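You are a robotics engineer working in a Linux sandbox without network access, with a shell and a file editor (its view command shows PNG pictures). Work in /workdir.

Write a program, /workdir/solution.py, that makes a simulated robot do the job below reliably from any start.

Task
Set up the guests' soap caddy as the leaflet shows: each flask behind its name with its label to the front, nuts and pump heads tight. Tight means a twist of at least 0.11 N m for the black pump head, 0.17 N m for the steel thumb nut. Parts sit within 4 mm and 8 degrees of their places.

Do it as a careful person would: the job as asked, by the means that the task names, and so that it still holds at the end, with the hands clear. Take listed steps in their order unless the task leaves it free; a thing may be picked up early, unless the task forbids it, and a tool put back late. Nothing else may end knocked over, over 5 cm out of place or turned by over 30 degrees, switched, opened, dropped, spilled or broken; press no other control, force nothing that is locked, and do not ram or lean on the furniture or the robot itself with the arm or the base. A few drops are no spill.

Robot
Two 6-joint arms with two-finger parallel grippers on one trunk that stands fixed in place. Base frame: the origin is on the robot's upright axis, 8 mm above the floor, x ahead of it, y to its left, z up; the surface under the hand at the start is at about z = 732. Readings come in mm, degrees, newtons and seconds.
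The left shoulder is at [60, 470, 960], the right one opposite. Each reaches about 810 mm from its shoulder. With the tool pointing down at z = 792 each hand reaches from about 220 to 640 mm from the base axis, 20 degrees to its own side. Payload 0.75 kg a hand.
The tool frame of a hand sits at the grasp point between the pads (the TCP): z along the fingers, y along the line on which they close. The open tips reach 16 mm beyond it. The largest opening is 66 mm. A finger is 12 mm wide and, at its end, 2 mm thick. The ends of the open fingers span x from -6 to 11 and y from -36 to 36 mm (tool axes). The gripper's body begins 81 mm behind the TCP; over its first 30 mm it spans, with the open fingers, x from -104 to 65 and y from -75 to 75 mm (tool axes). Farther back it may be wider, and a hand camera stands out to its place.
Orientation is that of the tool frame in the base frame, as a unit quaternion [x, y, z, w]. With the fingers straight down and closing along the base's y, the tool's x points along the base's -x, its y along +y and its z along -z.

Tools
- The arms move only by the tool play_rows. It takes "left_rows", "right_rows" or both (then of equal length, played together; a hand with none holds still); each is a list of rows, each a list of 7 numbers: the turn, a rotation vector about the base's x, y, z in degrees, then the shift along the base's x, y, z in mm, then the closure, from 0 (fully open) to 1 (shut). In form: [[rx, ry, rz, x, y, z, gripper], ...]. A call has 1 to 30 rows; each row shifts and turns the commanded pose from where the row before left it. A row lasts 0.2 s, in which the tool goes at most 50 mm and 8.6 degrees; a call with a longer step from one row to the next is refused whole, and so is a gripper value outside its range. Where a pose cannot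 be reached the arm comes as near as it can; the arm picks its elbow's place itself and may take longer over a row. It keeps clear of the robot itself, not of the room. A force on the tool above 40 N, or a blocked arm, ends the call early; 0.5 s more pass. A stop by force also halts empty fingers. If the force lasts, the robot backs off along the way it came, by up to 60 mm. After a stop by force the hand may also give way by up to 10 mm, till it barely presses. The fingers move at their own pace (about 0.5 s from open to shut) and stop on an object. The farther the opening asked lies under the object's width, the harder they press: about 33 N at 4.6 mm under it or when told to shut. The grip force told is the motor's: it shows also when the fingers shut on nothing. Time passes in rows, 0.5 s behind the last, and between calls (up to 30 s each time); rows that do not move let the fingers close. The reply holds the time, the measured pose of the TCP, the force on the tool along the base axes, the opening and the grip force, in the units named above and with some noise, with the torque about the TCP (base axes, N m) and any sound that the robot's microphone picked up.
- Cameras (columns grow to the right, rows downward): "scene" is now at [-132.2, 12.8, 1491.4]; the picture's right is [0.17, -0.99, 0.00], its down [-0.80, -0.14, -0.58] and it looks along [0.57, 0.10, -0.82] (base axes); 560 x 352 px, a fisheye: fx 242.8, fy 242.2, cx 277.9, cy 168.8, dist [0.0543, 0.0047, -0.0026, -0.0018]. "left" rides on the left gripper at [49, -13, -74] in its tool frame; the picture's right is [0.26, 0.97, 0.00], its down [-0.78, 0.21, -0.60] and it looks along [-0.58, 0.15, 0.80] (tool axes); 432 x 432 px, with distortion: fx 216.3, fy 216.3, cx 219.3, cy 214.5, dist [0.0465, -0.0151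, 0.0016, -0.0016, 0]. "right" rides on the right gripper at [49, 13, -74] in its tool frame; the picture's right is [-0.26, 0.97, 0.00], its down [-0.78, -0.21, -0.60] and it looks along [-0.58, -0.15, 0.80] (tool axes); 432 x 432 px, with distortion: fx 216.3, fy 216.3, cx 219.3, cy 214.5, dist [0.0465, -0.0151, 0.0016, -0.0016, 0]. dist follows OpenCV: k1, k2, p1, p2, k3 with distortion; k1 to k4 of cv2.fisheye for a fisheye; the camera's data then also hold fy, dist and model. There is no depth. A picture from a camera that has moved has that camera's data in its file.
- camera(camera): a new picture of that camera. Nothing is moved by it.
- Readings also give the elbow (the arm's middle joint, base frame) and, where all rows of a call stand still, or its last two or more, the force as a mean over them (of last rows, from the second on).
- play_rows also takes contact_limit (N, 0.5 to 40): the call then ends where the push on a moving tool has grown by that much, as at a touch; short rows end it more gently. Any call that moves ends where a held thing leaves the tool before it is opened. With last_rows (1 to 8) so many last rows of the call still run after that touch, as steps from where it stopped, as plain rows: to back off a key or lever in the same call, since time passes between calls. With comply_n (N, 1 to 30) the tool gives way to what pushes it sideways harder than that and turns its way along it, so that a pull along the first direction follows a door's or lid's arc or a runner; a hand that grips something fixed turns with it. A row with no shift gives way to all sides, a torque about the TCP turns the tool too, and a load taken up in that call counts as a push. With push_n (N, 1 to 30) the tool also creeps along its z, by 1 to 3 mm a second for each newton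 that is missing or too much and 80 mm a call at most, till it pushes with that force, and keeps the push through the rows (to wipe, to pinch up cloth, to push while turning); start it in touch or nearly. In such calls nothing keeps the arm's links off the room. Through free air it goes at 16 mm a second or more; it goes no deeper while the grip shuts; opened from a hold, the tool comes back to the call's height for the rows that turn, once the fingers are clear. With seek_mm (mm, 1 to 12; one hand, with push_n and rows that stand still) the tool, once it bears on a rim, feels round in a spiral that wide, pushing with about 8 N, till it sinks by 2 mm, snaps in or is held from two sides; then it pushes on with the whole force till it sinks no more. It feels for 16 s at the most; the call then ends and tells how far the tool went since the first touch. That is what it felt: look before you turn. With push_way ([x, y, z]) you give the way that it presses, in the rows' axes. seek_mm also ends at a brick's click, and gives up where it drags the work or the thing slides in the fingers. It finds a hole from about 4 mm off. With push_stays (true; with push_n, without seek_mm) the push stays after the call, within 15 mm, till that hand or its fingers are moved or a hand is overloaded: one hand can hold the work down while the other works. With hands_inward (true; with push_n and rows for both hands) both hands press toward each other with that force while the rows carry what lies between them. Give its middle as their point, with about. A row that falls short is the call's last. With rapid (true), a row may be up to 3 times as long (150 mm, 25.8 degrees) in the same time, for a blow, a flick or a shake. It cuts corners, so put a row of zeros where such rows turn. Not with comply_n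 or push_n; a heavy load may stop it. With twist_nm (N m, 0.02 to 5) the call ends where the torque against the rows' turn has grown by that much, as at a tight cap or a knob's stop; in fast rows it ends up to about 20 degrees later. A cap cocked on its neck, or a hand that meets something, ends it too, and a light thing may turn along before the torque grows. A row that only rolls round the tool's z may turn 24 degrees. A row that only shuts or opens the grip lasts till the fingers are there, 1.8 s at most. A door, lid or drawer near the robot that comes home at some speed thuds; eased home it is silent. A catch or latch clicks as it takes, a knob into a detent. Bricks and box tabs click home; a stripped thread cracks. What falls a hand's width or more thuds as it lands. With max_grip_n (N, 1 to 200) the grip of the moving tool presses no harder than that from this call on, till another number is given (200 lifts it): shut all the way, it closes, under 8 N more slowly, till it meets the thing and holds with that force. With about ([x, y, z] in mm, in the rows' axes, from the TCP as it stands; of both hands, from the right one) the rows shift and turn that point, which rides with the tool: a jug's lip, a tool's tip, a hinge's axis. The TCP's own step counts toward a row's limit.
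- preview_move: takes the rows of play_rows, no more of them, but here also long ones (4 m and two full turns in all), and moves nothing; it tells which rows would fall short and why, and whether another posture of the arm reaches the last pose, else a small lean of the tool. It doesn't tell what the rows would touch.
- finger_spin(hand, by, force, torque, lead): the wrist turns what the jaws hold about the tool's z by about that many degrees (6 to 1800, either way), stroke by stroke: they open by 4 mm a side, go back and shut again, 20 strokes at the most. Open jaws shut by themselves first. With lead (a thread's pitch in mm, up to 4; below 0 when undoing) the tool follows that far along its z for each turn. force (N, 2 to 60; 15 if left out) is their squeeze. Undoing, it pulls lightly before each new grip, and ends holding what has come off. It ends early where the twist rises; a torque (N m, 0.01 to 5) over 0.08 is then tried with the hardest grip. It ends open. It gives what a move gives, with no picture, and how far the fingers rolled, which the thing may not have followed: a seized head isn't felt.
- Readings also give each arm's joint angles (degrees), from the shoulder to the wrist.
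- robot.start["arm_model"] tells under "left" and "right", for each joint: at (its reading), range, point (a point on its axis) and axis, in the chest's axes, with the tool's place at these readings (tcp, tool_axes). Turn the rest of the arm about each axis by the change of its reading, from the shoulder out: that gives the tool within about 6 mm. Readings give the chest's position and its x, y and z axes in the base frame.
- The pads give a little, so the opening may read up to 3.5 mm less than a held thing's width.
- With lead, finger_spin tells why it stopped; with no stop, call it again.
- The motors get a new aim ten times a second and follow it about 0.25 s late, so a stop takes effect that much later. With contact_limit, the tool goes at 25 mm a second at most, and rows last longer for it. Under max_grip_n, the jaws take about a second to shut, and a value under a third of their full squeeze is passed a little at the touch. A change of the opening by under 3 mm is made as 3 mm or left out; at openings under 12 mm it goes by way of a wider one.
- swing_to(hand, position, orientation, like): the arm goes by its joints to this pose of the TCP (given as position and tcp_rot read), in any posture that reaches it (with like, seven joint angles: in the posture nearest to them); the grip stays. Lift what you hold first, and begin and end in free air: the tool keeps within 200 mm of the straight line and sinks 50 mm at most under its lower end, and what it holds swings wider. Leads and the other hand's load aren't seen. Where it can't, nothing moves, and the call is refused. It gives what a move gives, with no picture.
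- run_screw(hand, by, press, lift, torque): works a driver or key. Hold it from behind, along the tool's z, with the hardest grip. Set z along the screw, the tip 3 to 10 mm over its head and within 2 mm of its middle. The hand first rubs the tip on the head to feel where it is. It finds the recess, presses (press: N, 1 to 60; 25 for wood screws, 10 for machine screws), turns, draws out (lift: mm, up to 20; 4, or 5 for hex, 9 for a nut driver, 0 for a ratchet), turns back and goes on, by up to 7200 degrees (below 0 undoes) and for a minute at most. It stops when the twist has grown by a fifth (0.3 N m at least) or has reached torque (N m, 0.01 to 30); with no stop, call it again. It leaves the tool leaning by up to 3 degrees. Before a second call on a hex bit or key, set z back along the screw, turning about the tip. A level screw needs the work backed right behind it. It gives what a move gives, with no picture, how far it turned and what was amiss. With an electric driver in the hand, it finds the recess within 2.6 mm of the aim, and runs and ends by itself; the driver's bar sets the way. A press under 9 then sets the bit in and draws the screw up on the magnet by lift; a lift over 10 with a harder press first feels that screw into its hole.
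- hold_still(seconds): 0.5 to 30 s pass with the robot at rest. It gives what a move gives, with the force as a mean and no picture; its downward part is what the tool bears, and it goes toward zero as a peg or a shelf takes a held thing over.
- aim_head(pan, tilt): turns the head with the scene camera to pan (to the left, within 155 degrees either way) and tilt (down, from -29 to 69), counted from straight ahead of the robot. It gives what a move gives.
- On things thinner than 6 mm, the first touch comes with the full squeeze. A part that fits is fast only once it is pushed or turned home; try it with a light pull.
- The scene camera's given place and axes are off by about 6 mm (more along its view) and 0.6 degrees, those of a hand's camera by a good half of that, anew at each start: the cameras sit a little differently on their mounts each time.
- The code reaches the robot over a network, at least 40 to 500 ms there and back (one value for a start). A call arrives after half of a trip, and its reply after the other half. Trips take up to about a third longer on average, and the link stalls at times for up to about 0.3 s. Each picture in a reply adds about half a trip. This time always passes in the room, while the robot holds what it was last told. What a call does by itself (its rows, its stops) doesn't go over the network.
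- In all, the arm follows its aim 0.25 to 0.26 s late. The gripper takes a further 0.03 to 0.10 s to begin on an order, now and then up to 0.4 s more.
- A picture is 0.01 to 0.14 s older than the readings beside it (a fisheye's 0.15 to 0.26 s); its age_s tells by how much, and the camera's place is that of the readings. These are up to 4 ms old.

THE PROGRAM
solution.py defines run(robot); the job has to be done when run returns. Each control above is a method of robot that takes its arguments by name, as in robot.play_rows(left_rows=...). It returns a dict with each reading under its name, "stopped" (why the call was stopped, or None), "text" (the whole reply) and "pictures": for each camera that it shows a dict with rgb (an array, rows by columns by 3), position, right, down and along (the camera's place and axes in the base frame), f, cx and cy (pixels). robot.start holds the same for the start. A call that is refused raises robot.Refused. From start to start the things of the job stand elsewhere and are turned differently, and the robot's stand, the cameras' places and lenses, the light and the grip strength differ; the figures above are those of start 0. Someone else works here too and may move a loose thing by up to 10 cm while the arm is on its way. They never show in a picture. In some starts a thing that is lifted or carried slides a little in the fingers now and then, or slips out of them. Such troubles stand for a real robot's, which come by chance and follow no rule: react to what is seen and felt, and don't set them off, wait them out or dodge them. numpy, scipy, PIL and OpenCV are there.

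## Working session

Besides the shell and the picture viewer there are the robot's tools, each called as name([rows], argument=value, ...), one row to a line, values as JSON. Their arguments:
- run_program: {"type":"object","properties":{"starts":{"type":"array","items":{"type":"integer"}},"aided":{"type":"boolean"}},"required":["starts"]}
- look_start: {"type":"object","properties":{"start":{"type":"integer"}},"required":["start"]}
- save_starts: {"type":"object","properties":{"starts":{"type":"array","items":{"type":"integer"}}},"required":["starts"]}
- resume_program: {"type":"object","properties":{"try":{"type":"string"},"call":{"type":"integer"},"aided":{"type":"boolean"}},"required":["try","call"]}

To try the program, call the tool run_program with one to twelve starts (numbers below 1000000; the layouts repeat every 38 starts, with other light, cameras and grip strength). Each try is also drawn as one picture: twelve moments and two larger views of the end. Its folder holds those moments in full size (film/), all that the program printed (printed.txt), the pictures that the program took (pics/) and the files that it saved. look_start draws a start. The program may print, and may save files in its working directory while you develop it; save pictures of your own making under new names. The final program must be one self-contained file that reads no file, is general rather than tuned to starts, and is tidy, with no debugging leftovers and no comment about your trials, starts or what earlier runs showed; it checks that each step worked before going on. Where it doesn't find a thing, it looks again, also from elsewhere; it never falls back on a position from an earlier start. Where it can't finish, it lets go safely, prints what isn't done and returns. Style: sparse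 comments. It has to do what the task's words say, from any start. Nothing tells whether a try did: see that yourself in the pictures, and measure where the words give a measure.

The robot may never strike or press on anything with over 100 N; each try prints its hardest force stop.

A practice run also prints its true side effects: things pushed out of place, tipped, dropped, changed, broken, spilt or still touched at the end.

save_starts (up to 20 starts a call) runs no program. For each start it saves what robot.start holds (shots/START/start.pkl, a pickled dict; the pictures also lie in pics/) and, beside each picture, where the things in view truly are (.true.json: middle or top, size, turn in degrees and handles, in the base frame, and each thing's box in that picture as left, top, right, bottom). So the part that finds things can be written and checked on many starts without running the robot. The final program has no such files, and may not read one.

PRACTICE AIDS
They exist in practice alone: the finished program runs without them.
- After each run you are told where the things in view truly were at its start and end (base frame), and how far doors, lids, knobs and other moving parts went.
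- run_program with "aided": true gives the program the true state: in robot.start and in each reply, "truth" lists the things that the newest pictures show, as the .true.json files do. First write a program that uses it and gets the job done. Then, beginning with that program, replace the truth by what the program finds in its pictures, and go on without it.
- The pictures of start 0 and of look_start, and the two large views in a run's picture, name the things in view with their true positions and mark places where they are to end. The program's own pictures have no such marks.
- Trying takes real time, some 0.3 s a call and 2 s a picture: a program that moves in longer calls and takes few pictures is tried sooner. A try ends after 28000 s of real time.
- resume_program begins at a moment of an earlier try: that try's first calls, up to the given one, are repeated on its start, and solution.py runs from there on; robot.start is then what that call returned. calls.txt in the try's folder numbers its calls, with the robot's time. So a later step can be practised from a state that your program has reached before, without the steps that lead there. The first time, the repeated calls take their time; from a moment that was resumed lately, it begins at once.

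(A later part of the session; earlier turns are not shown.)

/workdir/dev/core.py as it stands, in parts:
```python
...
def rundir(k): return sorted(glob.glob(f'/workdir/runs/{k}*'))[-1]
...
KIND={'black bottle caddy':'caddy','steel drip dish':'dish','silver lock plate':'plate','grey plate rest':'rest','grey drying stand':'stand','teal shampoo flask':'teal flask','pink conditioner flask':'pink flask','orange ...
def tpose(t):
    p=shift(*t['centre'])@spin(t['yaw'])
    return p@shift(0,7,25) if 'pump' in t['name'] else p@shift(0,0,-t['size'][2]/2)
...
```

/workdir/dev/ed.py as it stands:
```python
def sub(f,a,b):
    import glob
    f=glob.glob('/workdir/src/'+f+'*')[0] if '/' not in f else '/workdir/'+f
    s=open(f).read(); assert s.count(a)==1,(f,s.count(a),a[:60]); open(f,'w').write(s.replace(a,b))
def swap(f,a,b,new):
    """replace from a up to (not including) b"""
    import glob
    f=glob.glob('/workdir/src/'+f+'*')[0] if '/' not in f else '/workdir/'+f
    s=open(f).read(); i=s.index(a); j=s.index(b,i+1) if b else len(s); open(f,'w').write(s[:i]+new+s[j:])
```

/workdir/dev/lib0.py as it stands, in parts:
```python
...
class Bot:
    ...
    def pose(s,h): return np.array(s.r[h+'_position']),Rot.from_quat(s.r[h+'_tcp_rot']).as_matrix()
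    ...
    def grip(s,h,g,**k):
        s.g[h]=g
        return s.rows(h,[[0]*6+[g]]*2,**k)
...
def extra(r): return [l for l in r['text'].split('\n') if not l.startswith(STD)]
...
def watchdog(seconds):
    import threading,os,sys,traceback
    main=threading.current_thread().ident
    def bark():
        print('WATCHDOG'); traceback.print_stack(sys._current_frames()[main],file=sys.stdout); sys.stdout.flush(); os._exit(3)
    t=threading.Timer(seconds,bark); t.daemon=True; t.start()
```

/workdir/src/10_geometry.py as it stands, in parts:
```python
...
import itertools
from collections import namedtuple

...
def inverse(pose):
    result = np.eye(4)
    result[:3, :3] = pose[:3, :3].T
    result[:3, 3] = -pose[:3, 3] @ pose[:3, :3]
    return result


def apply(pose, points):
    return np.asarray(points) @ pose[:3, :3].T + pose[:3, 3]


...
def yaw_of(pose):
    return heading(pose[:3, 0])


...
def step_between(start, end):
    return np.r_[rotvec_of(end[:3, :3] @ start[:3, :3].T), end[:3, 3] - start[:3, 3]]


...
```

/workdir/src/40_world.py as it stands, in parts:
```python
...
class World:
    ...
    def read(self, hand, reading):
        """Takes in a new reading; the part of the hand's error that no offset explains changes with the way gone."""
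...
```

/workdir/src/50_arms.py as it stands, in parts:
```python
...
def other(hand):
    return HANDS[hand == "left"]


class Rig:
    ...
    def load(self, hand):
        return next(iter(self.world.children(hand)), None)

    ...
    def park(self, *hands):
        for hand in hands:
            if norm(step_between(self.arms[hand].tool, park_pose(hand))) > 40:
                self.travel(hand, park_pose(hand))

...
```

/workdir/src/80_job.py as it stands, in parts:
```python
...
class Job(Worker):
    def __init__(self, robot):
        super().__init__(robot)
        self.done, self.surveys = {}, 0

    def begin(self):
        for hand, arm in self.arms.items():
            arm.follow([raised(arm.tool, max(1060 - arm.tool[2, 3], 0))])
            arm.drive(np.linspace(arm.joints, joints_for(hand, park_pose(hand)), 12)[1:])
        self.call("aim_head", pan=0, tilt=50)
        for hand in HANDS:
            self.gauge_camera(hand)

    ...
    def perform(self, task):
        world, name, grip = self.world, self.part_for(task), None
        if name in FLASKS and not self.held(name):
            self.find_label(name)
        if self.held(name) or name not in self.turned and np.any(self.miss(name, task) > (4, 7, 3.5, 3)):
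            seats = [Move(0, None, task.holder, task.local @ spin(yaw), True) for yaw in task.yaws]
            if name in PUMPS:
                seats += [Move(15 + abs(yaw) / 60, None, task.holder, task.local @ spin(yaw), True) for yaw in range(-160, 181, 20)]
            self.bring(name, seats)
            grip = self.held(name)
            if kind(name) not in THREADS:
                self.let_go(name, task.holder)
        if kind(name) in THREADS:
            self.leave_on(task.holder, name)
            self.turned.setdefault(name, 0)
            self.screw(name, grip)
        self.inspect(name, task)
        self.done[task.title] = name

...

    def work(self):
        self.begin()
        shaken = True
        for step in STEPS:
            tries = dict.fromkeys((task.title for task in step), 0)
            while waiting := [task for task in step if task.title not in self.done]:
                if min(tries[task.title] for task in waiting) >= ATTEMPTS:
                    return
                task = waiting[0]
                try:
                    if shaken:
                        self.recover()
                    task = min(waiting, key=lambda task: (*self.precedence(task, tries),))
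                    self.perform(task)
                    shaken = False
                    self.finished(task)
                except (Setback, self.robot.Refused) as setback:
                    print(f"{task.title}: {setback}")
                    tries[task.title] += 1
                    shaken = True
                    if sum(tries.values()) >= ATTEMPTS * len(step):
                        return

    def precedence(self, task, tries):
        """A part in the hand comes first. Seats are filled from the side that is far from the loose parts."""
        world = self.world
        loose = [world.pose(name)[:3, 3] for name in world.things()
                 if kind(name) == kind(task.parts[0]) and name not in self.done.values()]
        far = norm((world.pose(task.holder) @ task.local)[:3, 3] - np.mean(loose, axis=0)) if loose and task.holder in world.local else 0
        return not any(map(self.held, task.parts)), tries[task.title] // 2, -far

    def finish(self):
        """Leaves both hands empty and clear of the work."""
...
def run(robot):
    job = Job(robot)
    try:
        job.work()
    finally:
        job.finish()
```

```bash
cd /workdir; cat dev/core.py dev/harness.py dev/ed.py dev/par.sh dev/t_pp2.py dev/variants.py dev/show.py dev/p.sh solution.py; ls runs | tail -30
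```

```text
import glob,sys,os
os.environ.setdefault('OPENBLAS_NUM_THREADS','1')
sys.path.insert(0,'/workdir/dev')
import pickle,time,json
from lib0 import loadshots,scatter,watchdog,extra
for _f in sorted(glob.glob('/workdir/src/*.py')):
    exec(compile(open(_f).read(),_f,'exec'))
np.set_printoptions(suppress=True,linewidth=200,precision=1)
cv2.setNumThreads(1)
def rundir(k): return sorted(glob.glob(f'/workdir/runs/{k}*'))[-1]
def draw(pic,marks=(),size=(432,432),roi=None,gam=0.6,text=''):
    im=(255*(pic.rgb[...,::-1]/255.)**gam).astype(np.uint8).copy()
    m=(pic.free<.5); im[m,0]=np.minimum(im[m,0].astype(int)+25,255)
    H,W=im.shape[:2]; x0,y0,x1,y1=0,0,W,H
    if roi is not None:
        lo,hi=roi.min(0),roi.max(0); c=(lo+hi)/2; asp=size[0]/size[1]; w=min(max(hi[0]-lo[0]+16,(hi[1]-lo[1]+16)*asp),W,H*asp); h=w/asp
        x0=int(np.clip(c[0]-w/2,0,W-w)); y0=int(np.clip(c[1]-h/2,0,H-h)); x1=x0+int(w); y1=y0+int(h)
    sc=np.array(size)/[x1-x0,y1-y0]
    im=cv2.resize(im[y0:y1,x0:x1],size,interpolation=cv2.INTER_CUBIC)
    for px,good in marks:
        for p,g in zip(px,good):
            q=((p-[x0,y0]+.5)*sc-.5)
            cv2.circle(im,(int(q[0]*8),int(q[1]*8)),8 if sc[0]>2.2 else 3,(0,255,0) if g>.3 else (0,0,255),-1,cv2.LINE_AA,3)
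    if not pic.fisheye: im=im[::-1,::-1].copy()
    for i,t in enumerate(text.split('\n')):
        cv2.putText(im,t,(3,14+15*i),0,.45,(0,0,0),3); cv2.putText(im,t,(3,14+15*i),0,.45,(0,255,255),1)
    return im
def montage(ims,nc,fn='/workdir/pics/m.png'):
    ims=list(ims)
    while len(ims)%nc: ims.append(ims[0]*0)
    cv2.imwrite(fn,np.vstack([np.hstack(ims[i:i+nc]) for i in range(0,len(ims),nc)]))
KIND={'black bottle caddy':'caddy','steel drip dish':'dish','silver lock plate':'plate','grey plate rest':'rest','grey drying stand':'stand','teal shampoo flask':'teal flask','pink conditioner flask':'pink flask','orange shower gel flask':'orange flask','steel thumb nut':'nut','black pump head':'pump'}
def tpose(t):
    p=shift(*t['centre'])@spin(t['yaw'])
    return p@shift(0,7,25) if 'pump' in t['name'] else p@shift(0,0,-t['size'][2]/2)
def true_poses(T):
    out={}; n={'nut':list(NUTS),'pump':list(PUMPS)}
    for t in T:
        k=KIND.get(t['name'])
        if k: out[n[k].pop(0) if k in n else k]=tpose(t)
    return out
from core import *
import core
class DevRig(Worker):
    n=0; calls=0; truth=None
    def call(self,control,**k):
        r=super().call(control,**k); self.calls+=1; self.last=r
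        if r.get('truth'): self.truth=r['truth']
        if control!='camera' and (r['stopped'] and 'torque grew' not in r['stopped'] or extra(r)): print('   [%d]'%self.calls,control,r['stopped'],extra(r))
        return r
    def look(self,camera,names,tag=''):
        t0=time.process_time(); pic,M=super().look(camera,names); w=self.world; out=[]
        for k,m in M.items():
            if not m.length and k!=names[-1]: continue
            s=f'{k[:6]} {m.score:.2f}/{m.length:.0f}/{m.surprise:.1f}'
            c=[tpose(t) for t in self.truth or [] if KIND.get(t['name'],'?') in k]
            if c and k in('caddy',names[-1]):
                e=min((step_between(p,w.pose(k)) for p in c),key=lambda e:norm(e[3:])); s+=f' e{e[2:]}'
            out.append(s)
        print(f'#{self.n} [{self.calls}] {camera} {tag}',' | '.join(out))
        pickle.dump(dict(n=self.n,tag=tag,hand=camera,pic=self.last['pictures'][camera],pose=pic.pose,free=pic.free>.5,truth=self.truth,poses={k:w.pose(k) for k in w.local},
            marks=[(m.outline.pixels,m.agreement) for m in M.values() if m.length]),open('shots.pkl','ab'))
        self.n+=1
        return pic,M
    def st(self,h,tag=''):
        r=self.readings; print(f'  [{self.calls}]',tag,'t',r['time'],h,self.world.pose(h)[:3,3],'F',r[h+'_wrist_force'],'T',r[h+'_torque'],'w',r[h+'_grip_width'],r[h+'_grip_force'])
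    def seed(self,start):
        from lay import layout
        w=self.world; P=true_poses(layout(start%38)); z=P['caddy'][2,3]; w.local['table']=shift(0,0,z)
        for k,p in P.items(): w.place(k,shift(0,0,-z)@p,(.05,.05,2,4,4,.1),'table')
    def refind(self,name):
        w=self.world; self.call('camera',camera='scene')
        c=[tpose(t) for t in self.truth if KIND.get(t['name'],'?') in name]
        c=[p for p in c if all(norm(p[:3,3]-w.pose(k)[:3,3])>12 for k in w.things() if k!=name)]
        if not c: print('lost',name); return False
        w.place(name,inverse(w.pose('table'))@c[0],(.05,.05,2,4,4,1),'table'); print('refound',name,c[0][:3,3]); return True
    def trace(self,tag,name,holder,local):
        w=self.world; h=w.parent[name]; r=self.readings
        print(f'  [{self.calls}] {tag} {name}',step_between(local,w.pose(name,holder)),*([r[h+'_wrist_force'],r[h+'_grip_width']] if h in HANDS else []))
    def checkpoint(self):
        self.call('hold_still',seconds=.5)
        pickle.dump((self.world.__dict__,{h:(a.lead,a.closure) for h,a in self.arms.items()},{k:v for k,v in self.__dict__.items() if k not in('robot','world','arms','readings','last')}),open(f'state_{self.calls}.pkl','wb')); print('CHECKPOINT',self.calls,self.readings['time'])
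    def restore(self,run,call):
        W,A,D=pickle.load(open(rundir(run)+f'/state_{call}.pkl','rb')); self.world.__dict__.update(W); self.__dict__.update(D); self.n=0
        for h,(l,c) in A.items(): self.arms[h].lead,self.arms[h].closure=l,c
    def rel(self):
        self.call('camera',camera='scene'); T=self.truth; C=[tpose(t) for t in T if 'caddy' in t['name'] and 'bottle' in t['name']]
        for t in T if C else []:
            p=apply(inverse(C[0]),t['centre'])
            if abs(p[0])<130 and abs(p[1])<60 and 'bottle' not in t['name']: print('    TRUE',t['name'],p,round(wrap(t['yaw']-yaw_of(C[0]))),t['tilt'])
    def planned(self,name,m):
        g=m.grip; print(f'== [{self.calls}] {name} {g.hand} lean {g.lean} w{g.handling.width} to {m.holder} cost {m.cost:.1f}',m.local[:3,3],round(yaw_of(m.local)),m.final)
    def stroked(self,name,g,angle,firmly,turned,stopped):
        r=self.readings; h=g.hand; w=self.world
        print(f'  [{self.calls}] stroke {name} {h[0]}{g.lean} w{r[h+"_grip_width"]} {"FIRM"*bool(firmly)} {turned:.0f}/{angle:.0f} sum {self.turned[name]:.0f} {"STOP"*bool(stopped)} Tz {r[h+"_torque"][2]} F',r[h+'_wrist_force'],'pad',apply(inverse(w.pose(name))@w.pose(h),PAD))
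def sub(f,a,b):
    import glob
    f=glob.glob('/workdir/src/'+f+'*')[0] if '/' not in f else '/workdir/'+f
    s=open(f).read(); assert s.count(a)==1,(f,s.count(a),a[:60]); open(f,'w').write(s.replace(a,b))
def swap(f,a,b,new):
    """replace from a up to (not including) b"""
    import glob
    f=glob.glob('/workdir/src/'+f+'*')[0] if '/' not in f else '/workdir/'+f
    s=open(f).read(); i=s.index(a); j=s.index(b,i+1) if b else len(s); open(f,'w').write(s[:i]+new+s[j:])
#!/bin/bash
# par.sh script "expr-of-starts" args
s=$1; L=$2; shift; shift
timeout 560 python3 /workdir/dev/$s "($L)[0::2]" "$@" > /workdir/dev/o1.txt 2>&1 &
timeout 560 python3 /workdir/dev/$s "($L)[1::2]" "$@" > /workdir/dev/o2.txt 2>&1
wait; cat /workdir/dev/o1.txt /workdir/dev/o2.txt
from t_find import *
def plan_all(w,verbose=False):
    J=Job.__new__(Job); J.world=w; J.done={}; J.turned={}; J.grips={}; out=[]
    for step in STEPS:
        tries={t.title:0 for t in step}
        while waiting:=[t for t in step if t.title not in J.done]:
            task=min(waiting,key=lambda t:J.precedence(t,tries))
            known=[n for n in task.parts if n in w.local and n not in J.done.values()]
            if not known: J.done[task.title]=None; out.append('missing'); continue
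            n=min(known,key=lambda k:(J.miss(k,task)[0]>45,J.miss(k,task)[2])); t=kind(n)[:2]+':'
            seats=[Move(0,None,task.holder,task.local@spin(y),True) for y in task.yaws]+[Move(15+abs(y)/60,None,task.holder,task.local@spin(y),True) for y in range(-160,181,20) if n in PUMPS]
            t0=time.time()
            for i in range(4):
                pl=Planner(w,n); m=pl.best(seats); g=m.grip
                if not g: t+=f'NONE({len(pl.first)},{len(pl.exits)})/99'; break
                a=pl.direct(pl.exits,[(0,g)]).aside[:2,3]
                t+=f'{g.hand[0]}{g.lean}{"T"*(g.handling.width==21)}{"U"*(g.handling.width==3.5)}'+(f'~{norm(a):.0f}' if a.any() else '')+f'/{m.cost:.0f}'
                if m.final: break
                t+='>'+m.holder[:2]+'>'; w.place(n,m.local,np.ones(6),m.holder)
            if '>' in t or '~' in t or int(t.split('/')[-1])>2: out.append(t+f'({time.time()-t0:.0f}s)')
            w.place(n,seats[0].local,np.ones(6),seats[0].holder); J.done[task.title]=n
    return ' '.join(out)
if __name__=='__main__':
  for s in eval(sys.argv[1]):
    w=World(); w.restore(pickle.load(open(DIRS[s]+'/found.pkl','rb')))
    print(s,plan_all(w),flush=True)
from core import *
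from lay import layout
import os
S=sorted(int(k) for k in os.listdir('/workdir/shots')); V={}
for s in S:
    P=true_poses(layout(s)); k=P['caddy'][:2,3]
    L=V.setdefault(s%38,[])
    if all(norm(k-q)>5 for _,q in L): L.append((s,k))
if __name__=='__main__':
    for l,L in V.items():
        if len(L)>1: print(l,[(s,*k.astype(int).tolist()) for s,k in L])
from core import *
S=loadshots(rundir(sys.argv[1])+'/shots.pkl'); idx=eval(sys.argv[2]); sz=int(sys.argv[3]) if len(sys.argv)>3 else 432; nc=int(sys.argv[4]) if len(sys.argv)>4 else 4; opt=sys.argv[5] if len(sys.argv)>5 else ''
ims=[]
for i in idx:
    if i>=len(S): break
    s=S[i]; p=Picture(s['hand'],{'pictures':{s['hand']:s['pic']}}); p.free=s['free']*1.
    roi=np.concatenate([m[0] for m in s['marks']]) if 'z' in opt and s['marks'] else np.array([[130,110],[310,290]]) if 'c' in opt else None
    ims.append(draw(p,[] if 'n' in opt else s['marks'],(sz,sz),roi,text=f"{s['n']} {s['tag']}"))
montage(ims,nc); print(len(S))
#!/bin/bash
# p.sh RUN [grep-pattern]
cat $(ls -d /workdir/runs/$1* | tail -1)/printed.txt | sed -E 's/ e\[[^]]*\]//g; s/\| stand [^|]*//; s/\.0([],])/\1/g; s/  +/ /g' | grep -E "${2:-.}" | cut -c1-${3:-170}
import sys; sys.path.insert(0,'/workdir/dev')
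from harness import *
def run(robot):
    watchdog(900)
    rig=DevRig(robot); w=rig.world; log=[('start',{k:v for k,v in robot.start.items() if k!='pictures'})]
    def snap(c,tag):
        r=rig.call('camera',camera=c); log.append((tag,c,dict(r)))
    def go(h,pose):
        a=rig.arms[h]; q=joints_for(h,pose)
        if w.strain(h,pose)>=BLOCKED: print('blocked',h,q); return False
        a.drive(np.linspace(a.joints,q,12)[1:],pace=40); return True
    for h in HANDS: go(h,park_pose(h))
    rig.call('aim_head',pan=0,tilt=50); snap('scene','s')
    for h in HANDS:
        snap(h,'v0')
        for i,(x,y,z,yaw,lean) in enumerate([(430,440,1065,0,0),(470,400,1065,-70,0),(400,170,1065,-20,0),(280,110,1065,-10,-8),(380,130,1065,55,0)]):
            if go(h,shift(x,y*SIDE[h],z)@spin(yaw*SIDE[h])@turn(0,-lean,0)@DOWNWARD): snap(h,f'v{i+1}')
        go(h,park_pose(h))
    pickle.dump(log,open('survey.pkl','wb'))
025_start34
026_start34
027_start34
028_start34
029_start34
030_start34
031_start380
031_start381
031_start382
031_start383
031_start384
031_start385
031_start386
031_start387
031_start388
031_start389
031_start390
031_start391
032_start394
032_start395
032_start397
032_start399
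032_start406
032_start407
032_start408
032_start411
032_start412
032_start413
032_start415
032_start417
```

```bash
cd /workdir; cat > dev/harness.py <<'EOF'
from core import *
import core, traceback
class DevJob(Job):
    n=0; calls=0; truth=None
    def call(self,control,**k):
        self.calls+=1
        r=super().call(control,**k); self.last=r
        if r.get('truth'): self.truth=r['truth']
        if control!='camera' and (r['stopped'] and 'torque grew' not in r['stopped'] or extra(r)): print('!! [%d]'%self.calls,control,r['stopped'],extra(r))
        return r
    def save(self,pic,marks=(),tag=''):
        w=self.world; d=dict(pic.reply['pictures'][pic.camera])
        pickle.dump(dict(n=self.n,tag=f'[{self.calls}] {pic.camera} {tag}',hand=pic.camera,pic=d,pose=pic.pose,free=np.packbits(pic.free>.5),truth=self.truth,poses={k:w.pose(k) for k in w.local},
            reply={k:v for k,v in pic.reply.items() if k not in('pictures','truth','text')},marks=list(marks)),open('shots.pkl','ab'))
        self.n+=1
    looking=False
    def picture(self,camera):
        p=super().picture(camera)
        if not self.looking: print(f'#{self.n} [{self.calls}] {camera} plain'); self.save(p)
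        return p
    def err(self,k):
        c=[tpose(t) for t in self.truth or [] if KIND.get(t['name'],'?') in k]
        return f' e{min((step_between(p,self.world.pose(k)) for p in c),key=lambda e:norm(e[3:]))[2:]}' if c else ''
    def look(self,camera,names):
        self.looking=True
        try: pic,M=super().look(camera,names)
        finally: self.looking=False
        out=[f'{k[:6]} {m.score:.2f}/{m.length:.0f}/{m.surprise:.1f}'+(self.err(k) if k in('caddy',names[-1]) else '') for k,m in M.items() if m.length or k==names[-1]]
        print(f'#{self.n} [{self.calls}] {camera}',' | '.join(out))
        self.save(pic,[(m.outline.pixels,m.agreement) for m in M.values() if m.length],names[-1] if names else '')
        return pic,M
    def trace(self,tag,name,holder,local):
        w=self.world; h=w.parent[name]; r=self.readings
        print(f'  [{self.calls}] {tag} {name}',step_between(local,w.pose(name,holder)),*([r[h+'_wrist_force'],r[h+'_grip_width']] if h in HANDS else []))
    def checkpoint(self,tag=''):
        pickle.dump((self.world.__dict__,{h:(a.lead,a.closure) for h,a in self.arms.items()},{k:v for k,v in self.__dict__.items() if k not in('robot','world','arms','readings','last')}),open(f'state_{self.calls}.pkl','wb'))
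        print('** CHECKPOINT',self.calls,'t',self.readings['time'],'cpu',round(time.process_time()),tag,flush=True)
    def restore(self,run,call):
        W,A,D=pickle.load(open(rundir(run)+f'/state_{call}.pkl','rb')); self.world.__dict__.update(W); self.__dict__.update(D); self.n=0
        for h,(l,c) in A.items(): self.arms[h].lead,self.arms[h].closure=l,c
    def planned(self,name,m):
        g=m.grip; print(f'== [{self.calls}] {name} {g.hand} lean {g.lean} w{g.handling.width} to {m.holder} cost {m.cost:.1f}',m.local[:3,3],round(yaw_of(m.local)),m.final,flush=True)
    def stroked(self,name,g,angle,firmly,turned,stopped):
        r=self.readings; h=g.hand; w=self.world
        print(f'  [{self.calls}] stroke {name} {h[0]}{g.lean} w{r[h+"_grip_width"]} {"FIRM"*bool(firmly)} {turned:.0f}/{angle:.0f} sum {self.turned[name]:.0f} {"STOP"*bool(stopped)} Tz {r[h+"_torque"][2]} F',r[h+'_wrist_force'],'pad',apply(inverse(w.pose(name))@w.pose(h),PAD))
    def tried(self,name,score): self.scores=getattr(self,'scores',[])+[round(float(score),2)]
    def choose(self,pictures,name,holder,*a):
        self.scores=[]; r=super().choose(pictures,name,holder,*a)
        print('   choose',name,holder,self.scores,r,*([self.world.pose(name)[:3,3],self.err(name)] if r else [])); return r
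    def finished(self,task): self.checkpoint('done '+task.title)
    def recover(self):
        self.checkpoint('recover'); super().recover(); self.checkpoint('recovered')
def devrun(robot,sec=7000,resume=None):
    watchdog(sec); job=DevJob(robot)
    if resume: job.restore(*resume)
    else: job.begin()
    try: job.work()
    except BaseException as e: print('!! CRASH',traceback.format_exc()); job.checkpoint('crash')
    job.finish(); job.checkpoint('end')
EOF
sed -i "s/p.free=s\['free'\]\*1\./p.free=np.unpackbits(s['free']).reshape(p.free.shape)*1./" dev/show.py
grep -n "def watchdog" -A8 dev/lib0.py; grep -n "def extra" -A10 dev/lib0.py; df -h /workdir | tail -1; du -sh runs; du -sh runs/030*/*|sort -h|tail -4
cat > /tmp/e.py <<'EOF'
import sys; sys.path.insert(0,'/workdir/dev')
from ed import *
swap('80','    def work(self):','    def precedence',
'''    def work(self):
        for step in STEPS:
            while waiting := [task for task in step if task.title not in self.done]:
                if all(self.setbacks[task.title] >= ATTEMPTS for task in waiting):
                    return
                self.attempt(waiting)

    def attempt(self, tasks):
        task = min(tasks, key=lambda task: self.setbacks[task.title])
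        try:
            if self.unsure:
                self.recover()
                self.unsure = False
            task = min((task for task in tasks if self.setbacks[task.title] < ATTEMPTS), key=self.precedence)
            self.perform(task)
            self.finished(task)
        except (Setback, self.robot.Refused) as setback:
            print(f"Setback at the {task.title}: {setback}")
            self.setbacks[task.title] += 1
            self.unsure = True

''')
sub('80','def precedence(self, task, tries)','def precedence(self, task)')
sub('80','tries[task.title] // 2','self.setbacks[task.title] // 2')
sub('80','self.done, self.surveys = {}, 0','self.done, self.setbacks, self.surveys, self.unsure = {}, Counter(), 0, True')
sub('80','''    try:
        job.work()''','''    try:
        job.begin()
        job.work()''')
sub('10','import namedtuple','import Counter, namedtuple')
sub('80','''            self.turned.setdefault(name, 0)
''','''            self.turned.setdefault(name, 0)
            if grip:
                self.park(other(grip.hand))
''')
sub('dev/t_pp2.py','J.precedence(t,tries)','J.precedence(t)')
sub('dev/t_pp2.py','J.done={};','J.done={}; J.setbacks=Counter();')
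sub('dev/harness.py',"super().recover(); self.checkpoint","super().recover(); self.unsure=False; self.checkpoint")
EOF
python3 /tmp/e.py
cat > dev/build.py <<'EOF'
import glob,re,sys
parts=[open(f).read().strip('\n') for f in sorted(glob.glob('/workdir/src/*.py'))]
text='\n\n\n'.join(parts)+'\n'
text=re.sub(r'(?m)^ *self\.(trace|planned|stroked|tried|finished)\(.*\n','',text)
out=sys.argv[1] if len(sys.argv)>1 else '/workdir/solution.py'
compile(text,out,'exec'); open(out,'w').write(text); print(out,len(text.splitlines()),'lines; longest',max(map(len,text.splitlines())))
EOF
cat > dev/mkdev.sh <<'EOF'
#!/bin/bash
# mkdev.sh [resume-tuple]
cat > /workdir/solution.py <<EOT
import sys; sys.path.insert(0,'/workdir/dev')
from harness import *
def run(robot): devrun(robot,${2:-7000},${1:-None})
EOT
EOF
chmod +x dev/mkdev.sh; python3 dev/build.py /tmp/sol.py; dev/mkdev.sh; python3 -c "import solution"
```

```text
98:def watchdog(seconds):
99-    import threading,os,sys,traceback
100-    main=threading.current_thread().ident
101-    def bark():
102-        print('WATCHDOG'); traceback.print_stack(sys._current_frames()[main],file=sys.stdout); sys.stdout.flush(); os._exit(3)
103-    t=threading.Timer(seconds,bark); t.daemon=True; t.start()
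70:def extra(r): return [l for l in r['text'].split('\n') if not l.startswith(STD)]
71-def loadshots(path):
72-    out=[]
73-    with open(path,'rb') as f:
74-        while True:
75-            try: out.append(pickle.load(f))
76-            except EOFError: return out
77-def fk(h,q,jac=False):
78-    sg=1 if h=='right' else -1
79-    R1=Rz(sg*q[0]); R2=R1@Ry(q[1]+11.3); e=SH[h]+R2[:,2]*305.9
80-    R3=R1@Ry(q[1]+q[3]); w=e+R3[:,2]*300
/dev/vda        252G  2.9G   79G   4% /
1.1G	runs
1.5M	runs/030_start34/film.png
3.3M	runs/030_start34/film
22M	runs/030_start34/pics
57M	runs/030_start34/shots.pkl
/tmp/sol.py 1896 lines; longest 138
```

run_program(starts=[380,384,386], aided=true)

```text
start 380: the program ran to its end; ended at 1597 s after 846 calls; force stops 1, the hardest at 40 N; side effects: caddy nut is still touched; picture: runs/038_start380/film.png
truly, at the start (base frame, mm): black bottle caddy middle [545.0, -6.0, 804.0], turned 71.0 degrees; steel drip dish middle [381.0, 387.0, 738.0], turned 140.0 degrees; teal shampoo flask middle [495.0, 306.0, 802.0], turned 75.0 degrees; pink conditioner flask middle [522.0, 392.0, 802.0], turned 15.0 degrees; orange shower gel flask middle [496.0, 178.0, 802.0], turned -94.0 degrees; silver lock plate middle [365.0, 10.0, 748.0], turned -116.0 degrees; steel thumb nut middle [313.0, -194.0, 739.0], turned -121.0 degrees; steel thumb nut middle [336.0, -274.0, 739.0], turned -95.0 degrees; black pump head middle [503.0, -253.0, 820.0], turned -114.0 degrees; black pump head middle [478.0, -309.0, 820.0], turned -114.0 degrees; black pump head middle [453.0, -366.0, 820.0], turned -114.0 degrees; grey plate rest middle [365.0, 10.0, 738.0], turned -116.0 degrees; grey drying stand middle [484.0,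 -312.0, 788.0], turned -114.0 degrees
truly, at the end (base frame, mm): black bottle caddy middle [545.0, -7.0, 804.0], turned 71.0 degrees; teal shampoo flask middle [501.0, -57.0, 812.0], turned 71.0 degrees; pink conditioner flask middle [522.0, 2.0, 812.0], turned 71.0 degrees; orange shower gel flask middle [542.0, 59.0, 812.0], turned 70.0 degrees; silver lock plate middle [521.0, 3.0, 865.0], turned -109.0 degrees; steel thumb nut middle [485.0, -105.0, 876.0], turned -55.0 degrees; steel thumb nut middle [379.0, 18.0, 857.0], turned -92.0 degrees; black pump head middle [503.0, -253.0, 820.0], turned -114.0 degrees; grey plate rest middle [370.0, 21.0, 738.0], turned -116.0 degrees; grey drying stand middle [484.0, -312.0, 788.0], turned -114.0 degrees
]
#196 [787] right plate 0.77/320/1.2 | second 0.68/82/1.8 e[126.2  -0.2  -3.6  -3.9]
  [787] left second nut [-0.2 -0.1  0.  -1.7 -0.9 -6.1]
** CHECKPOINT 787 t 1459.1 cpu 117 done left thumb nut
== [787] first nut right lean 0 w23 to table cost 3.2 [370.   0.   0.] 0 False
#197 [790] right stand 0.67/381/2.6 | first  0.64/210/1.1 e[97.2 -0.4 -2.8 -4.1]
#198 [793] right stand 0.66/345/1.0 | first  0.62/219/1.3 e[97.1 -0.6 -2.9 -4.2]
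#199 [795] right stand 0.74/270/0.9 | first  0.61/264/1.7 e[96.8 -0.5 -2.9 -4.3]
#200 [799] right stand 0.75/244/1.5 | first  0.80/170/2.4 e[96.5 -1.7 -4.  -3.5]
#201 [801] right first  0.72/165/0.8 e[96.3 -1.6 -4.1 -3.9]
  [803] lowered first nut [ 0.6 -0.5  0.1  1.4  3.1  4.1] [-7.5, -11.2, 7.6] 22.7
  [805] lowered first nut [ 1.  -1.2  0.2  5.1  8.2  3.4] [-5.0, -8.9, 7.2] 22.7
  [807] lowered first nut [ 1.4 -1.7  0.3  7.6 13.1  2.8] [-6.6, -11.1, 8.1] 22.3
Setback at the right thumb nut: the first nut does not go into its place
** CHECKPOINT 807 t 1501.3 cpu 122 recover
#202 [811] right plain
#203 [814] left plain
   choose first nut right [0.15, 0.2, 0.16, 0.15, -0.07, 0.16, 0.15] True [379.   14.2 754.3]  e[92.1 -0.  -3.8 -3.7]
** CHECKPOINT 814 t 1513.5 cpu 123 recovered
Setback at the right thumb nut: no grip takes the first nut to its place
** CHECKPOINT 814 t 1513.5 cpu 125 recover
#204 [818] right plain
#205 [821] left plain
   choose first nut right [0.24, 0.18, 0.23, 0.15, 0.17, 0.24, 0.26] True [377.7  14.2 777.8]  e[88.7 -1.3 -4.8 -2.2]
** CHECKPOINT 821 t 1530.2 cpu 127 recovered
Setback at the right thumb nut: no grip takes the first nut to its place
** CHECKPOINT 821 t 1530.2 cpu 129 recover
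#206 [825] right plain
#207 [829] left plain
   choose first nut right [0.26, 0.28, 0.26, 0.21, -0.05, 0.28, 0.26] True [378.9  12.9 798.8]  e[88.4  0.9 -4.1 -3.2]
** CHECKPOINT 829 t 1552.6 cpu 131 recovered
Setback at the right thumb nut: no grip takes the first nut to its place
#208 [835] right plain
#209 [838] left plain
   choose first nut right [0.26, 0.25, 0.23, 0.18, 0.04, 0.26, 0.26] True [380.   13.9 821.3]  e[88.4  1.  -3.1 -3.7]
no place to set the first nut down
#210 [843] right plain
#211 [846] left plain
   choose first nut right [0.27, 0.2, 0.25, 0.19, 0.03, 0.27, 0.26] True [379.   14.3 845.4]  e[86.8 -0.  -3.7 -3.6]
no place to set the first nut down
Not done: right thumb nut, pump head on the teal flask, pump head on the pink flask, pump head on the orange flask
** CHECKPOINT 846 t 1596.7 cpu 137 end

start 384: the program ran to its end; ended at 1304 s after 642 calls; force stops 1, the hardest at 56 N; side effects: none; picture: runs/038_start384/film.png
truly, at the start (base frame, mm): black bottle caddy middle [415.0, 8.0, 822.0], turned -74.0 degrees; steel drip dish middle [337.0, 338.0, 756.0], turned -99.0 degrees; teal shampoo flask middle [514.0, 197.0, 820.0], turned -97.0 degrees; pink conditioner flask middle [452.0, 298.0, 820.0], turned 95.0 degrees; orange shower gel flask middle [424.0, 204.0, 820.0], turned 28.0 degrees; silver lock plate middle [251.0, 21.0, 766.0], turned -104.0 degrees; steel thumb nut middle [304.0, -217.0, 757.0], turned -136.0 degrees; steel thumb nut middle [413.0, -330.0, 757.0], turned -102.0 degrees; black pump head middle [546.0, -212.0, 838.0], turned -115.0 degrees; black pump head middle [520.0, -268.0, 838.0], turned -115.0 degrees; black pump head middle [494.0, -324.0, 838.0], turned -115.0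 degrees; grey drying stand middle [526.0, -271.0, 806.0], turned -115.0 degrees; grey plate rest middle [251.0, 21.0, 756.0], turned -104.0 degrees; notebook middle [740.0, -324.0, 756.0], turned -7.0 degrees
truly, at the end (base frame, mm): black bottle caddy middle [416.0, 7.0, 822.0], turned -73.0 degrees; steel drip dish middle [386.0, -3.0, 766.0], turned -73.0 degrees; teal shampoo flask middle [423.0, 74.0, 830.0], turned -73.0 degrees; pink conditioner flask middle [440.0, 15.0, 830.0], turned -73.0 degrees; orange shower gel flask middle [458.0, -45.0, 830.0], turned -73.0 degrees; silver lock plate middle [439.0, 15.0, 883.0], turned -74.0 degrees; steel thumb nut middle [408.0, 121.0, 894.0], turned -153.0 degrees; black pump head middle [546.0, -212.0, 838.0], turned -115.0 degrees; black pump head middle [520.0, -268.0, 838.0], turned -115.0 degrees; black pump head middle [494.0, -324.0, 838.0], turned -115.0 degrees; grey drying stand middle [526.0, -271.0, 806.0], turned -115.0 degrees
2 [518] right plain
#123 [520] right plain
** CHECKPOINT 520 t 1043.4 cpu 88 recovered
#124 [524] right plate 0.72/603/1.8 | second 0.44/129/2.8 e[134.8   5.    2.4  -0.4]
  [530] stroke second nut r10 w14.8  157/158 sum 225  Tz 0.02 F [-10.1, -10.6, -2.1] pad [ 3.2 -2.3 12.2]
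!! [534] play_rows None ['heard: thud']
Setback at the right thumb nut: the grip missed the second nut
** CHECKPOINT 534 t 1088.3 cpu 89 recover
#125 [541] scene plain
#126 [544] left plain
#127 [546] left plain
#128 [548] left plain
#129 [550] left plain
#130 [552] left plain
#131 [555] right plain
#132 [557] right plain
#133 [559] right plain
#134 [561] right plain
#135 [563] right plain
   choose second nut caddy [-0.09] False
   choose second nut table [-0.03] False
** CHECKPOINT 563 t 1146.4 cpu 95 recovered
Setback at the right thumb nut: the nut or its place is not to be seen
** CHECKPOINT 563 t 1146.4 cpu 95 recover
#136 [566] scene plain
#137 [569] left plain
#138 [571] left plain
#139 [573] left plain
#140 [575] left plain
#141 [577] left plain
#142 [580] right plain
#143 [582] right plain
#144 [584] right plain
#145 [586] right plain
#146 [588] right plain
   choose second nut caddy [-0.12] False
   choose second nut table [-0.02, 0.03, 0.03] False
** CHECKPOINT 588 t 1194.2 cpu 101 recovered
Setback at the right thumb nut: the nut or its place is not to be seen
** CHECKPOINT 588 t 1194.2 cpu 101 recover
#147 [591] scene plain
#148 [594] left plain
#149 [596] left plain
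#150 [598] left plain
#151 [600] left plain
#152 [602] left plain
#153 [605] right plain
#154 [607] right plain
#155 [609] right plain
#156 [611] right plain
#157 [613] right plain
   choose second nut caddy [-0.08] False
   choose second nut table [-0.01] False
** CHECKPOINT 613 t 1243.1 cpu 108 recovered
Setback at the right thumb nut: the nut or its place is not to be seen
** CHECKPOINT 613 t 1243.1 cpu 108 recover
#158 [616] scene plain
#159 [619] left plain
#160 [621] left plain
#161 [623] left plain
#162 [625] left plain
#163 [627] left plain
#164 [630] right plain
#165 [632] right plain
#166 [634] right plain
#167 [636] right plain
#168 [638] right plain
   choose second nut caddy [-0.09] False
   choose second nut table [-0.04] False
** CHECKPOINT 638 t 1293.3 cpu 113 recovered
Setback at the right thumb nut: the nut or its place is not to be seen
Not done: right thumb nut, pump head on the teal flask, pump head on the pink flask, pump head on the orange flask
** CHECKPOINT 642 t 1304.2 cpu 113 end

start 386: the program ran to its end; ended at 623 s after 302 calls; force stops 1, the hardest at 40 N; side effects: none; picture: runs/038_start386/film.png
truly, at the start (base frame, mm): black bottle caddy middle [459.0, -42.0, 822.0], turned -86.0 degrees; steel drip dish middle [274.0, 228.0, 756.0], turned 81.0 degrees; teal shampoo flask middle [571.0, 275.0, 820.0], turned -102.0 degrees; pink conditioner flask middle [429.0, 322.0, 820.0], turned 54.0 degrees; orange shower gel flask middle [538.0, 150.0, 820.0], turned -75.0 degrees; silver lock plate middle [269.0, -27.0, 766.0], turned -117.0 degrees; steel thumb nut middle [278.0, -186.0, 756.0], turned -107.0 degrees; steel thumb nut middle [345.0, -320.0, 756.0], turned -129.0 degrees; black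 pump head middle [443.0, -293.0, 838.0], turned -71.0 degrees; black pump head middle [463.0, -352.0, 838.0], turned -71.0 degrees; black pump head middle [482.0, -438.0, 769.0], turned -100.0 degrees; grey drying stand middle [470.0, -350.0, 806.0], turned -71.0 degrees; grey plate rest middle [269.0, -27.0, 756.0], turned -117.0 degrees
truly, at the end (base frame, mm): black bottle caddy middle [459.0, -42.0, 822.0], turned -86.0 degrees; steel drip dish middle [324.0, -484.0, 756.0], turned 91.0 degrees; teal shampoo flask middle [571.0, 275.0, 820.0], turned -102.0 degrees; pink conditioner flask middle [429.0, 322.0, 820.0], turned 54.0 degrees; orange shower gel flask middle [538.0, 150.0, 820.0], turned -75.0 degrees; silver lock plate middle [269.0, -27.0, 766.0], turned -117.0 degrees; steel thumb nut middle [278.0, -186.0, 756.0], turned -107.0 degrees; steel thumb nut middle [345.0, -320.0, 756.0], turned -129.0 degrees; black pump head middle [443.0, -293.0, 838.0], turned -71.0 degrees; black pump head middle [463.0, -352.0, 838.0], turned -71.0 degrees; black pump head middle [482.0, -438.0, 769.0], turned -100.0 degrees; grey drying stand middle [470.0, -350.0, 806.0], turned -71.0 degrees
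-4.9]
#59 [219] left caddy 0.50/1090/0.7 e[-0.5  4.5  2.5 -3.8] | stand 0.36/128/1.0 | dish 0.71/240/3.4 e[-0.1  4.9 -0.8 -4.9]
#60 [228] right caddy 0.49/1240/1.3 e[-0.5  4.5  2.5 -3.8] | dish 0.83/194/1.1 e[ 0.5  4.4 -1.  -5. ]
#61 [229] left caddy 0.46/1055/1.0 e[-0.5  4.5  2.5 -3.8] | stand 0.32/123/0.3 | dish 0.71/244/2.3 e[ 0.5  4.4 -1.3 -5.1]
  [233] lowered dish [-0.1 -0.   0.1  1.   0.5  2.7] [-9.3, -11.8, 8.4] 1.9
  [235] lowered dish [-0.1 -0.5  0.1  1.9  0.1  2.8] [-5.4, -8.6, 9.2] 1.9
  [237] lowered dish [-0.1 -0.9 -0.1  2.8  0.2  2.7] [-6.4, -9.5, 11.0] 1.9
Setback at the drip dish: the dish does not go into its place
** CHECKPOINT 237 t 484.8 cpu 94 recover
#62 [241] right plain
#63 [244] left plain
   choose dish right [0.32, 0.16, 0.3, -0.06, -0.04, 0.19, 0.32] True [432.1 -44.2 776.4]  e[ 0.6  5.1  1.8 -6.6]
** CHECKPOINT 244 t 497.2 cpu 95 recovered
== [244] dish right lean 0 w1.5 to caddy cost 0.0 [  0.  -31.1  10. ] 0 True
#64 [248] right caddy 0.52/1210/1.8 e[-0.5  4.5  2.5 -3.8] | dish 0.83/196/1.2 e[ 0.7  5.3  1.7 -7.1]
#65 [249] left caddy 0.49/1280/1.7 e[-0.6  4.6  2.5 -3.8] | stand 0.75/60/0.9 | dish 0.76/248/3.4 e[ 0.6  5.4  1.1 -6.7]
#66 [254] right caddy 0.51/1305/0.8 e[-0.6  4.6  2.5 -3.8] | dish 0.83/194/1.7 e[ 0.5  4.7  0.5 -6.6]
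#67 [255] left caddy 0.47/1235/0.9 e[-0.6  4.5  2.4 -3.8] | stand 0.74/46/0.7 | dish 0.74/248/1.9 e[ 0.5  4.7  0.3 -6.5]
#68 [264] right caddy 0.50/1240/1.6 e[-0.6  4.5  2.4 -3.8] | dish 0.83/195/1.7 e[ 0.5  5.3  0.2 -7.9]
#69 [265] left caddy 0.49/1185/0.5 e[-0.6  4.5  2.4 -3.9] | stand 0.62/32/0.3 | dish 0.72/244/2.5 e[ 0.4  5.2  0.1 -7.4]
  [274] lowered dish [ 0.4  0.5  0.3 -1.   0.2  4.7] [-2.6, -2.7, 10.8] 1.9
  [276] lowered dish [ 0.3  0.2  0.1 -1.   0.1  4.6] [-0.1, -0.3, 15.3] 1.9
  [278] lowered dish [-0.1 -0.5  0.1  0.6 -2.9  4.6] [-5.5, -6.9, 13.5] 1.9
Setback at the drip dish: the dish does not go into its place
#70 [283] right plain
#71 [286] left plain
   choose dish right [0.33, 0.2, 0.29, 0.01, -0.2, 0.33, 0.33] True [426.1 -45.9 779.5]  e[ 0.1  5.1  1.1 -4.5]
#72 [289] right caddy 0.53/91/1.1 e[-0.6  4.5  2.4 -3.9] | stand 0.54/128/2.1 | dish 0.82/196/2.1 e[-0.3  2.4  6.6 -5.2]
  [295] lowered dish [ 0.6 -1.  -0.7  2.3  0.9  0.4] [-4.0, -0.9, 22.0] 2.2
Not done: drip dish, teal flask, pink flask, orange flask, lock plate, left thumb nut, right thumb nut, pump head on the teal flask, pump head on the pink flask, pump head on the orange flask
** CHECKPOINT 302 t 623.2 cpu 100 end
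```

```bash
cd /workdir; cat > dev/p.sh <<'EOF'
#!/bin/bash
# p.sh RUN [grep-pattern] [width] [keep errors]
f=$(ls -d /workdir/runs/$1* | tail -1)/printed.txt
if [ -n "$4" ]; then cat $f; else sed -E 's/ e\[[^]]*\]//g' $f; fi | sed -E 's/\| stand [^|]*//; s/\.0([],])/\1/g; s/  +/ /g; s/\[ /[/g' | grep -v ' plain$' | grep -E "${2:-.}" | cut -c1-${3:-170}
EOF
dev/p.sh 038_start386 . 200 e | head -48
```

```text
** CHECKPOINT 7 t 12.3 cpu 1 recover
 choose caddy table [0.23, -0.08, -0.05, -0.08, -0.19, 0.23] True [457.9 -44.5 743.9] e[-0.7 -1.1 -2.5 -5.1]
 choose teal flask table [0.13, 0.22, 0.23, 0.03, 0.24, 0.24] True [578.4 272.9 741.4] e[0.5 7.4 -2.1 -7.6]
 choose pink flask table [0.32, 0.32, 0.31, 0.32, 0.32, 0.32, 0.32] True [433.8 329.8 739.6] e[1. 4.8 7.8 -9.4]
 choose orange flask table [0.29, 0.26, 0.29, 0.29] True [546.7 155. 738.4] e[0.3 8.7 5. -10.6]
 choose plate table [0.39, 0.39] True [272.5 -23.4 753.2] e[179.5 3.5 3.6 -9.8]
 choose dish table [0.37, 0.37] True [278.2 231.4 739.3] e[-0. 4.2 3.4 -9.7]
 choose leaflet table [0.06, -0.15, -0.16, -0.24, -0.24, 0.07] False
 choose stand table [0.3, 0.3] True [474.2 -347.9 740.8] e[179.7 4.2 2.1 -8.2]
 choose first pump stand [-0.27, -0.27, -0.25, -0.27, -0.25, -0.26] False
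 choose first pump stand [0.14, 0.19, 0.21, 0.3, 0.19, 0.15, 0.3] True [473.7 -348.1 854.4] e[0. 4.1 1.6 -8.6]
 choose second pump stand [-0.28, -0.26, -0.27, -0.28, -0.28, -0.28] False
 choose second pump stand [0.2, 0.26, 0.28, 0.32, 0.25, 0.21, 0.32, 0.27] True [453.9 -289.6 854.5] e[0.2 4.3 1.2 -8.5]
 choose third pump stand [-0.28, -0.26, -0.26, -0.28, -0.26, -0.26] False
 choose third pump table [0.09, -0.06, -0.13, -0.15, 0.04, 0.18, -0.04, -0.13, 0.1, -0.19, 0.18] True [457.5 -436.2 758.6] e[73.1 -31.4 3. -35.4]
 choose third pump table [0.18, 0.11, 0.11, 0.14, 0.1, 0.09, 0.1, 0.16, 0.17, 0.15] True [457.6 -436.2 758.7] e[73.5 -31.3 3. -35.3]
 choose first nut table [0.34, 0.33, 0.34, 0.33] True [347.8 -316.8 741.3] e[129.6 2.8 3.2 -6.7]
 choose second nut table [0.33, 0.33] True [280.7 -183.3 741.4] e[106.4 2.7 2.7 -6.6]
** CHECKPOINT 32 t 57.8 cpu 68 recovered
== [32] dish left lean 20 w1.5 to caddy cost 0.2 [0. -31.1 10. ] 0 True
#11 [36] left dish 0.83/328/2.7 e[-0.2 3.4 3.5 -4.8]
#12 [38] left dish 0.83/333/0.6 e[-0.3 3.3 3.7 -4.7]
#13 [41] left dish 0.81/363/1.1 e[-0.2 2.9 4.3 -4.9]
#14 [45] left dish 0.82/170/1.5 e[0.2 1.4 4.2 -4.4]
!! [49] play_rows stopped in row 5 (right hand): the force on the tool passed its limit at 40 N (the readings are from after the stop); the commanded pose is now the measured one []
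Setback at the drip dish: stopped in row 5 (right hand): the force on the tool passed its limit at 40 N (the readings are from after the stop); the commanded pose is now the measured one
** CHECKPOINT 49 t 121.8 cpu 69 recover
 choose dish left [0.27, 0.28, 0.28, -0.08, -0.28, 0.28, 0.28] True [437.7 -46. 804.4] e[0.1 2.7 4. -6.6]
** CHECKPOINT 57 t 140.3 cpu 71 recovered
== [57] dish left lean 20 w1.5 to caddy cost 0.0 [0. -31.1 10. ] 0 True
#17 [62] left caddy 0.48/730/4.4 e[-0.6 4.3 3.1 -4.7] | dish 0.83/262/1.3 e[-0.1 4.1 3.7 -6.1]
#18 [63] right caddy 0.56/1175/3.7 e[-0.6 4.1 2.9 -3.9] | dish 0.59/424/1.8 e[-0.4 4.3 3.8 -2.2]
#19 [65] left caddy 0.44/500/2.0 e[-0.6 4. 3. -4.1] | dish 0.83/261/5.0 e[-0.1 3.9 3.1 -5.4]
#20 [66] right caddy 0.56/1125/1.5 e[-0.6 4. 3. -4.1] | dish 0.63/412/1.4 e[-1.1 4.2 3.8 -2.5]
#21 [71] left caddy 0.43/425/1.1 e[-0.5 4.4 3.1 -4.1] | dish 0.82/262/5.7 e[-0.4 3.9 3.6 -5.7]
#22 [72] right caddy 0.56/1085/1.4 e[-0.5 4.4 3.1 -4.1] | dish 0.60/411/1.2 e[-2. 4.3 4.1 -2.7]
 [75] lowered dish [0.4 -1.4 0. 1.5 1.6 6. ] [-5.2, 7.5, 8.2] 1.9
 [77] lowered dish [0.1 -1.9 -0.6 4.5 0.6 3.3] [-5.8, 10.1, 9.6] 1.9
 [79] lowered dish [-0.3 -2.5 -0.8 5.4 0.6 2.6] [-4.8, 6.7, 8.4] 1.9
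Setback at the drip dish: the dish does not go into its place
** CHECKPOINT 79 t 187.0 cpu 73 recover
 choose dish left [0.13, 0.07, 0.13, -0.07, -0.2, 0.07, 0.06] True [445.8 -45.5 777.3] e[4.4 15.8 5.5 -7.7]
** CHECKPOINT 86 t 197.4 cpu 74 recovered
== [86] dish left lean 20 w1.5 to caddy cost 0.0 [0. -31.1 10. ] 0 True
#25 [91] left caddy 0.45/595/1.9 e[-0.5 4.2 3.1 -4.3] | dish 0.57/285/2.7 e[-0.4 11.4 -0.2 -16.8]
#26 [92] right caddy 0.51/1140/1.3 e[-0.5 4.3 3.2 -4.4] | dish 0.68/412/2.0 e[1. 14. 4.3 -8.4]
#27 [95] left caddy 0.36/485/1.3 e[-0.5 4.3 3.2 -4.4] | dish 0.56/284/3.4 e[2.5 12.1 1.6 -16.7]
#28 [96] right caddy 0.53/1090/0.9 e[-0.5 4.3 3.2 -4.3] | dish 0.73/414/1.8 e[3.3 13.6 4.4 -7.8]
```

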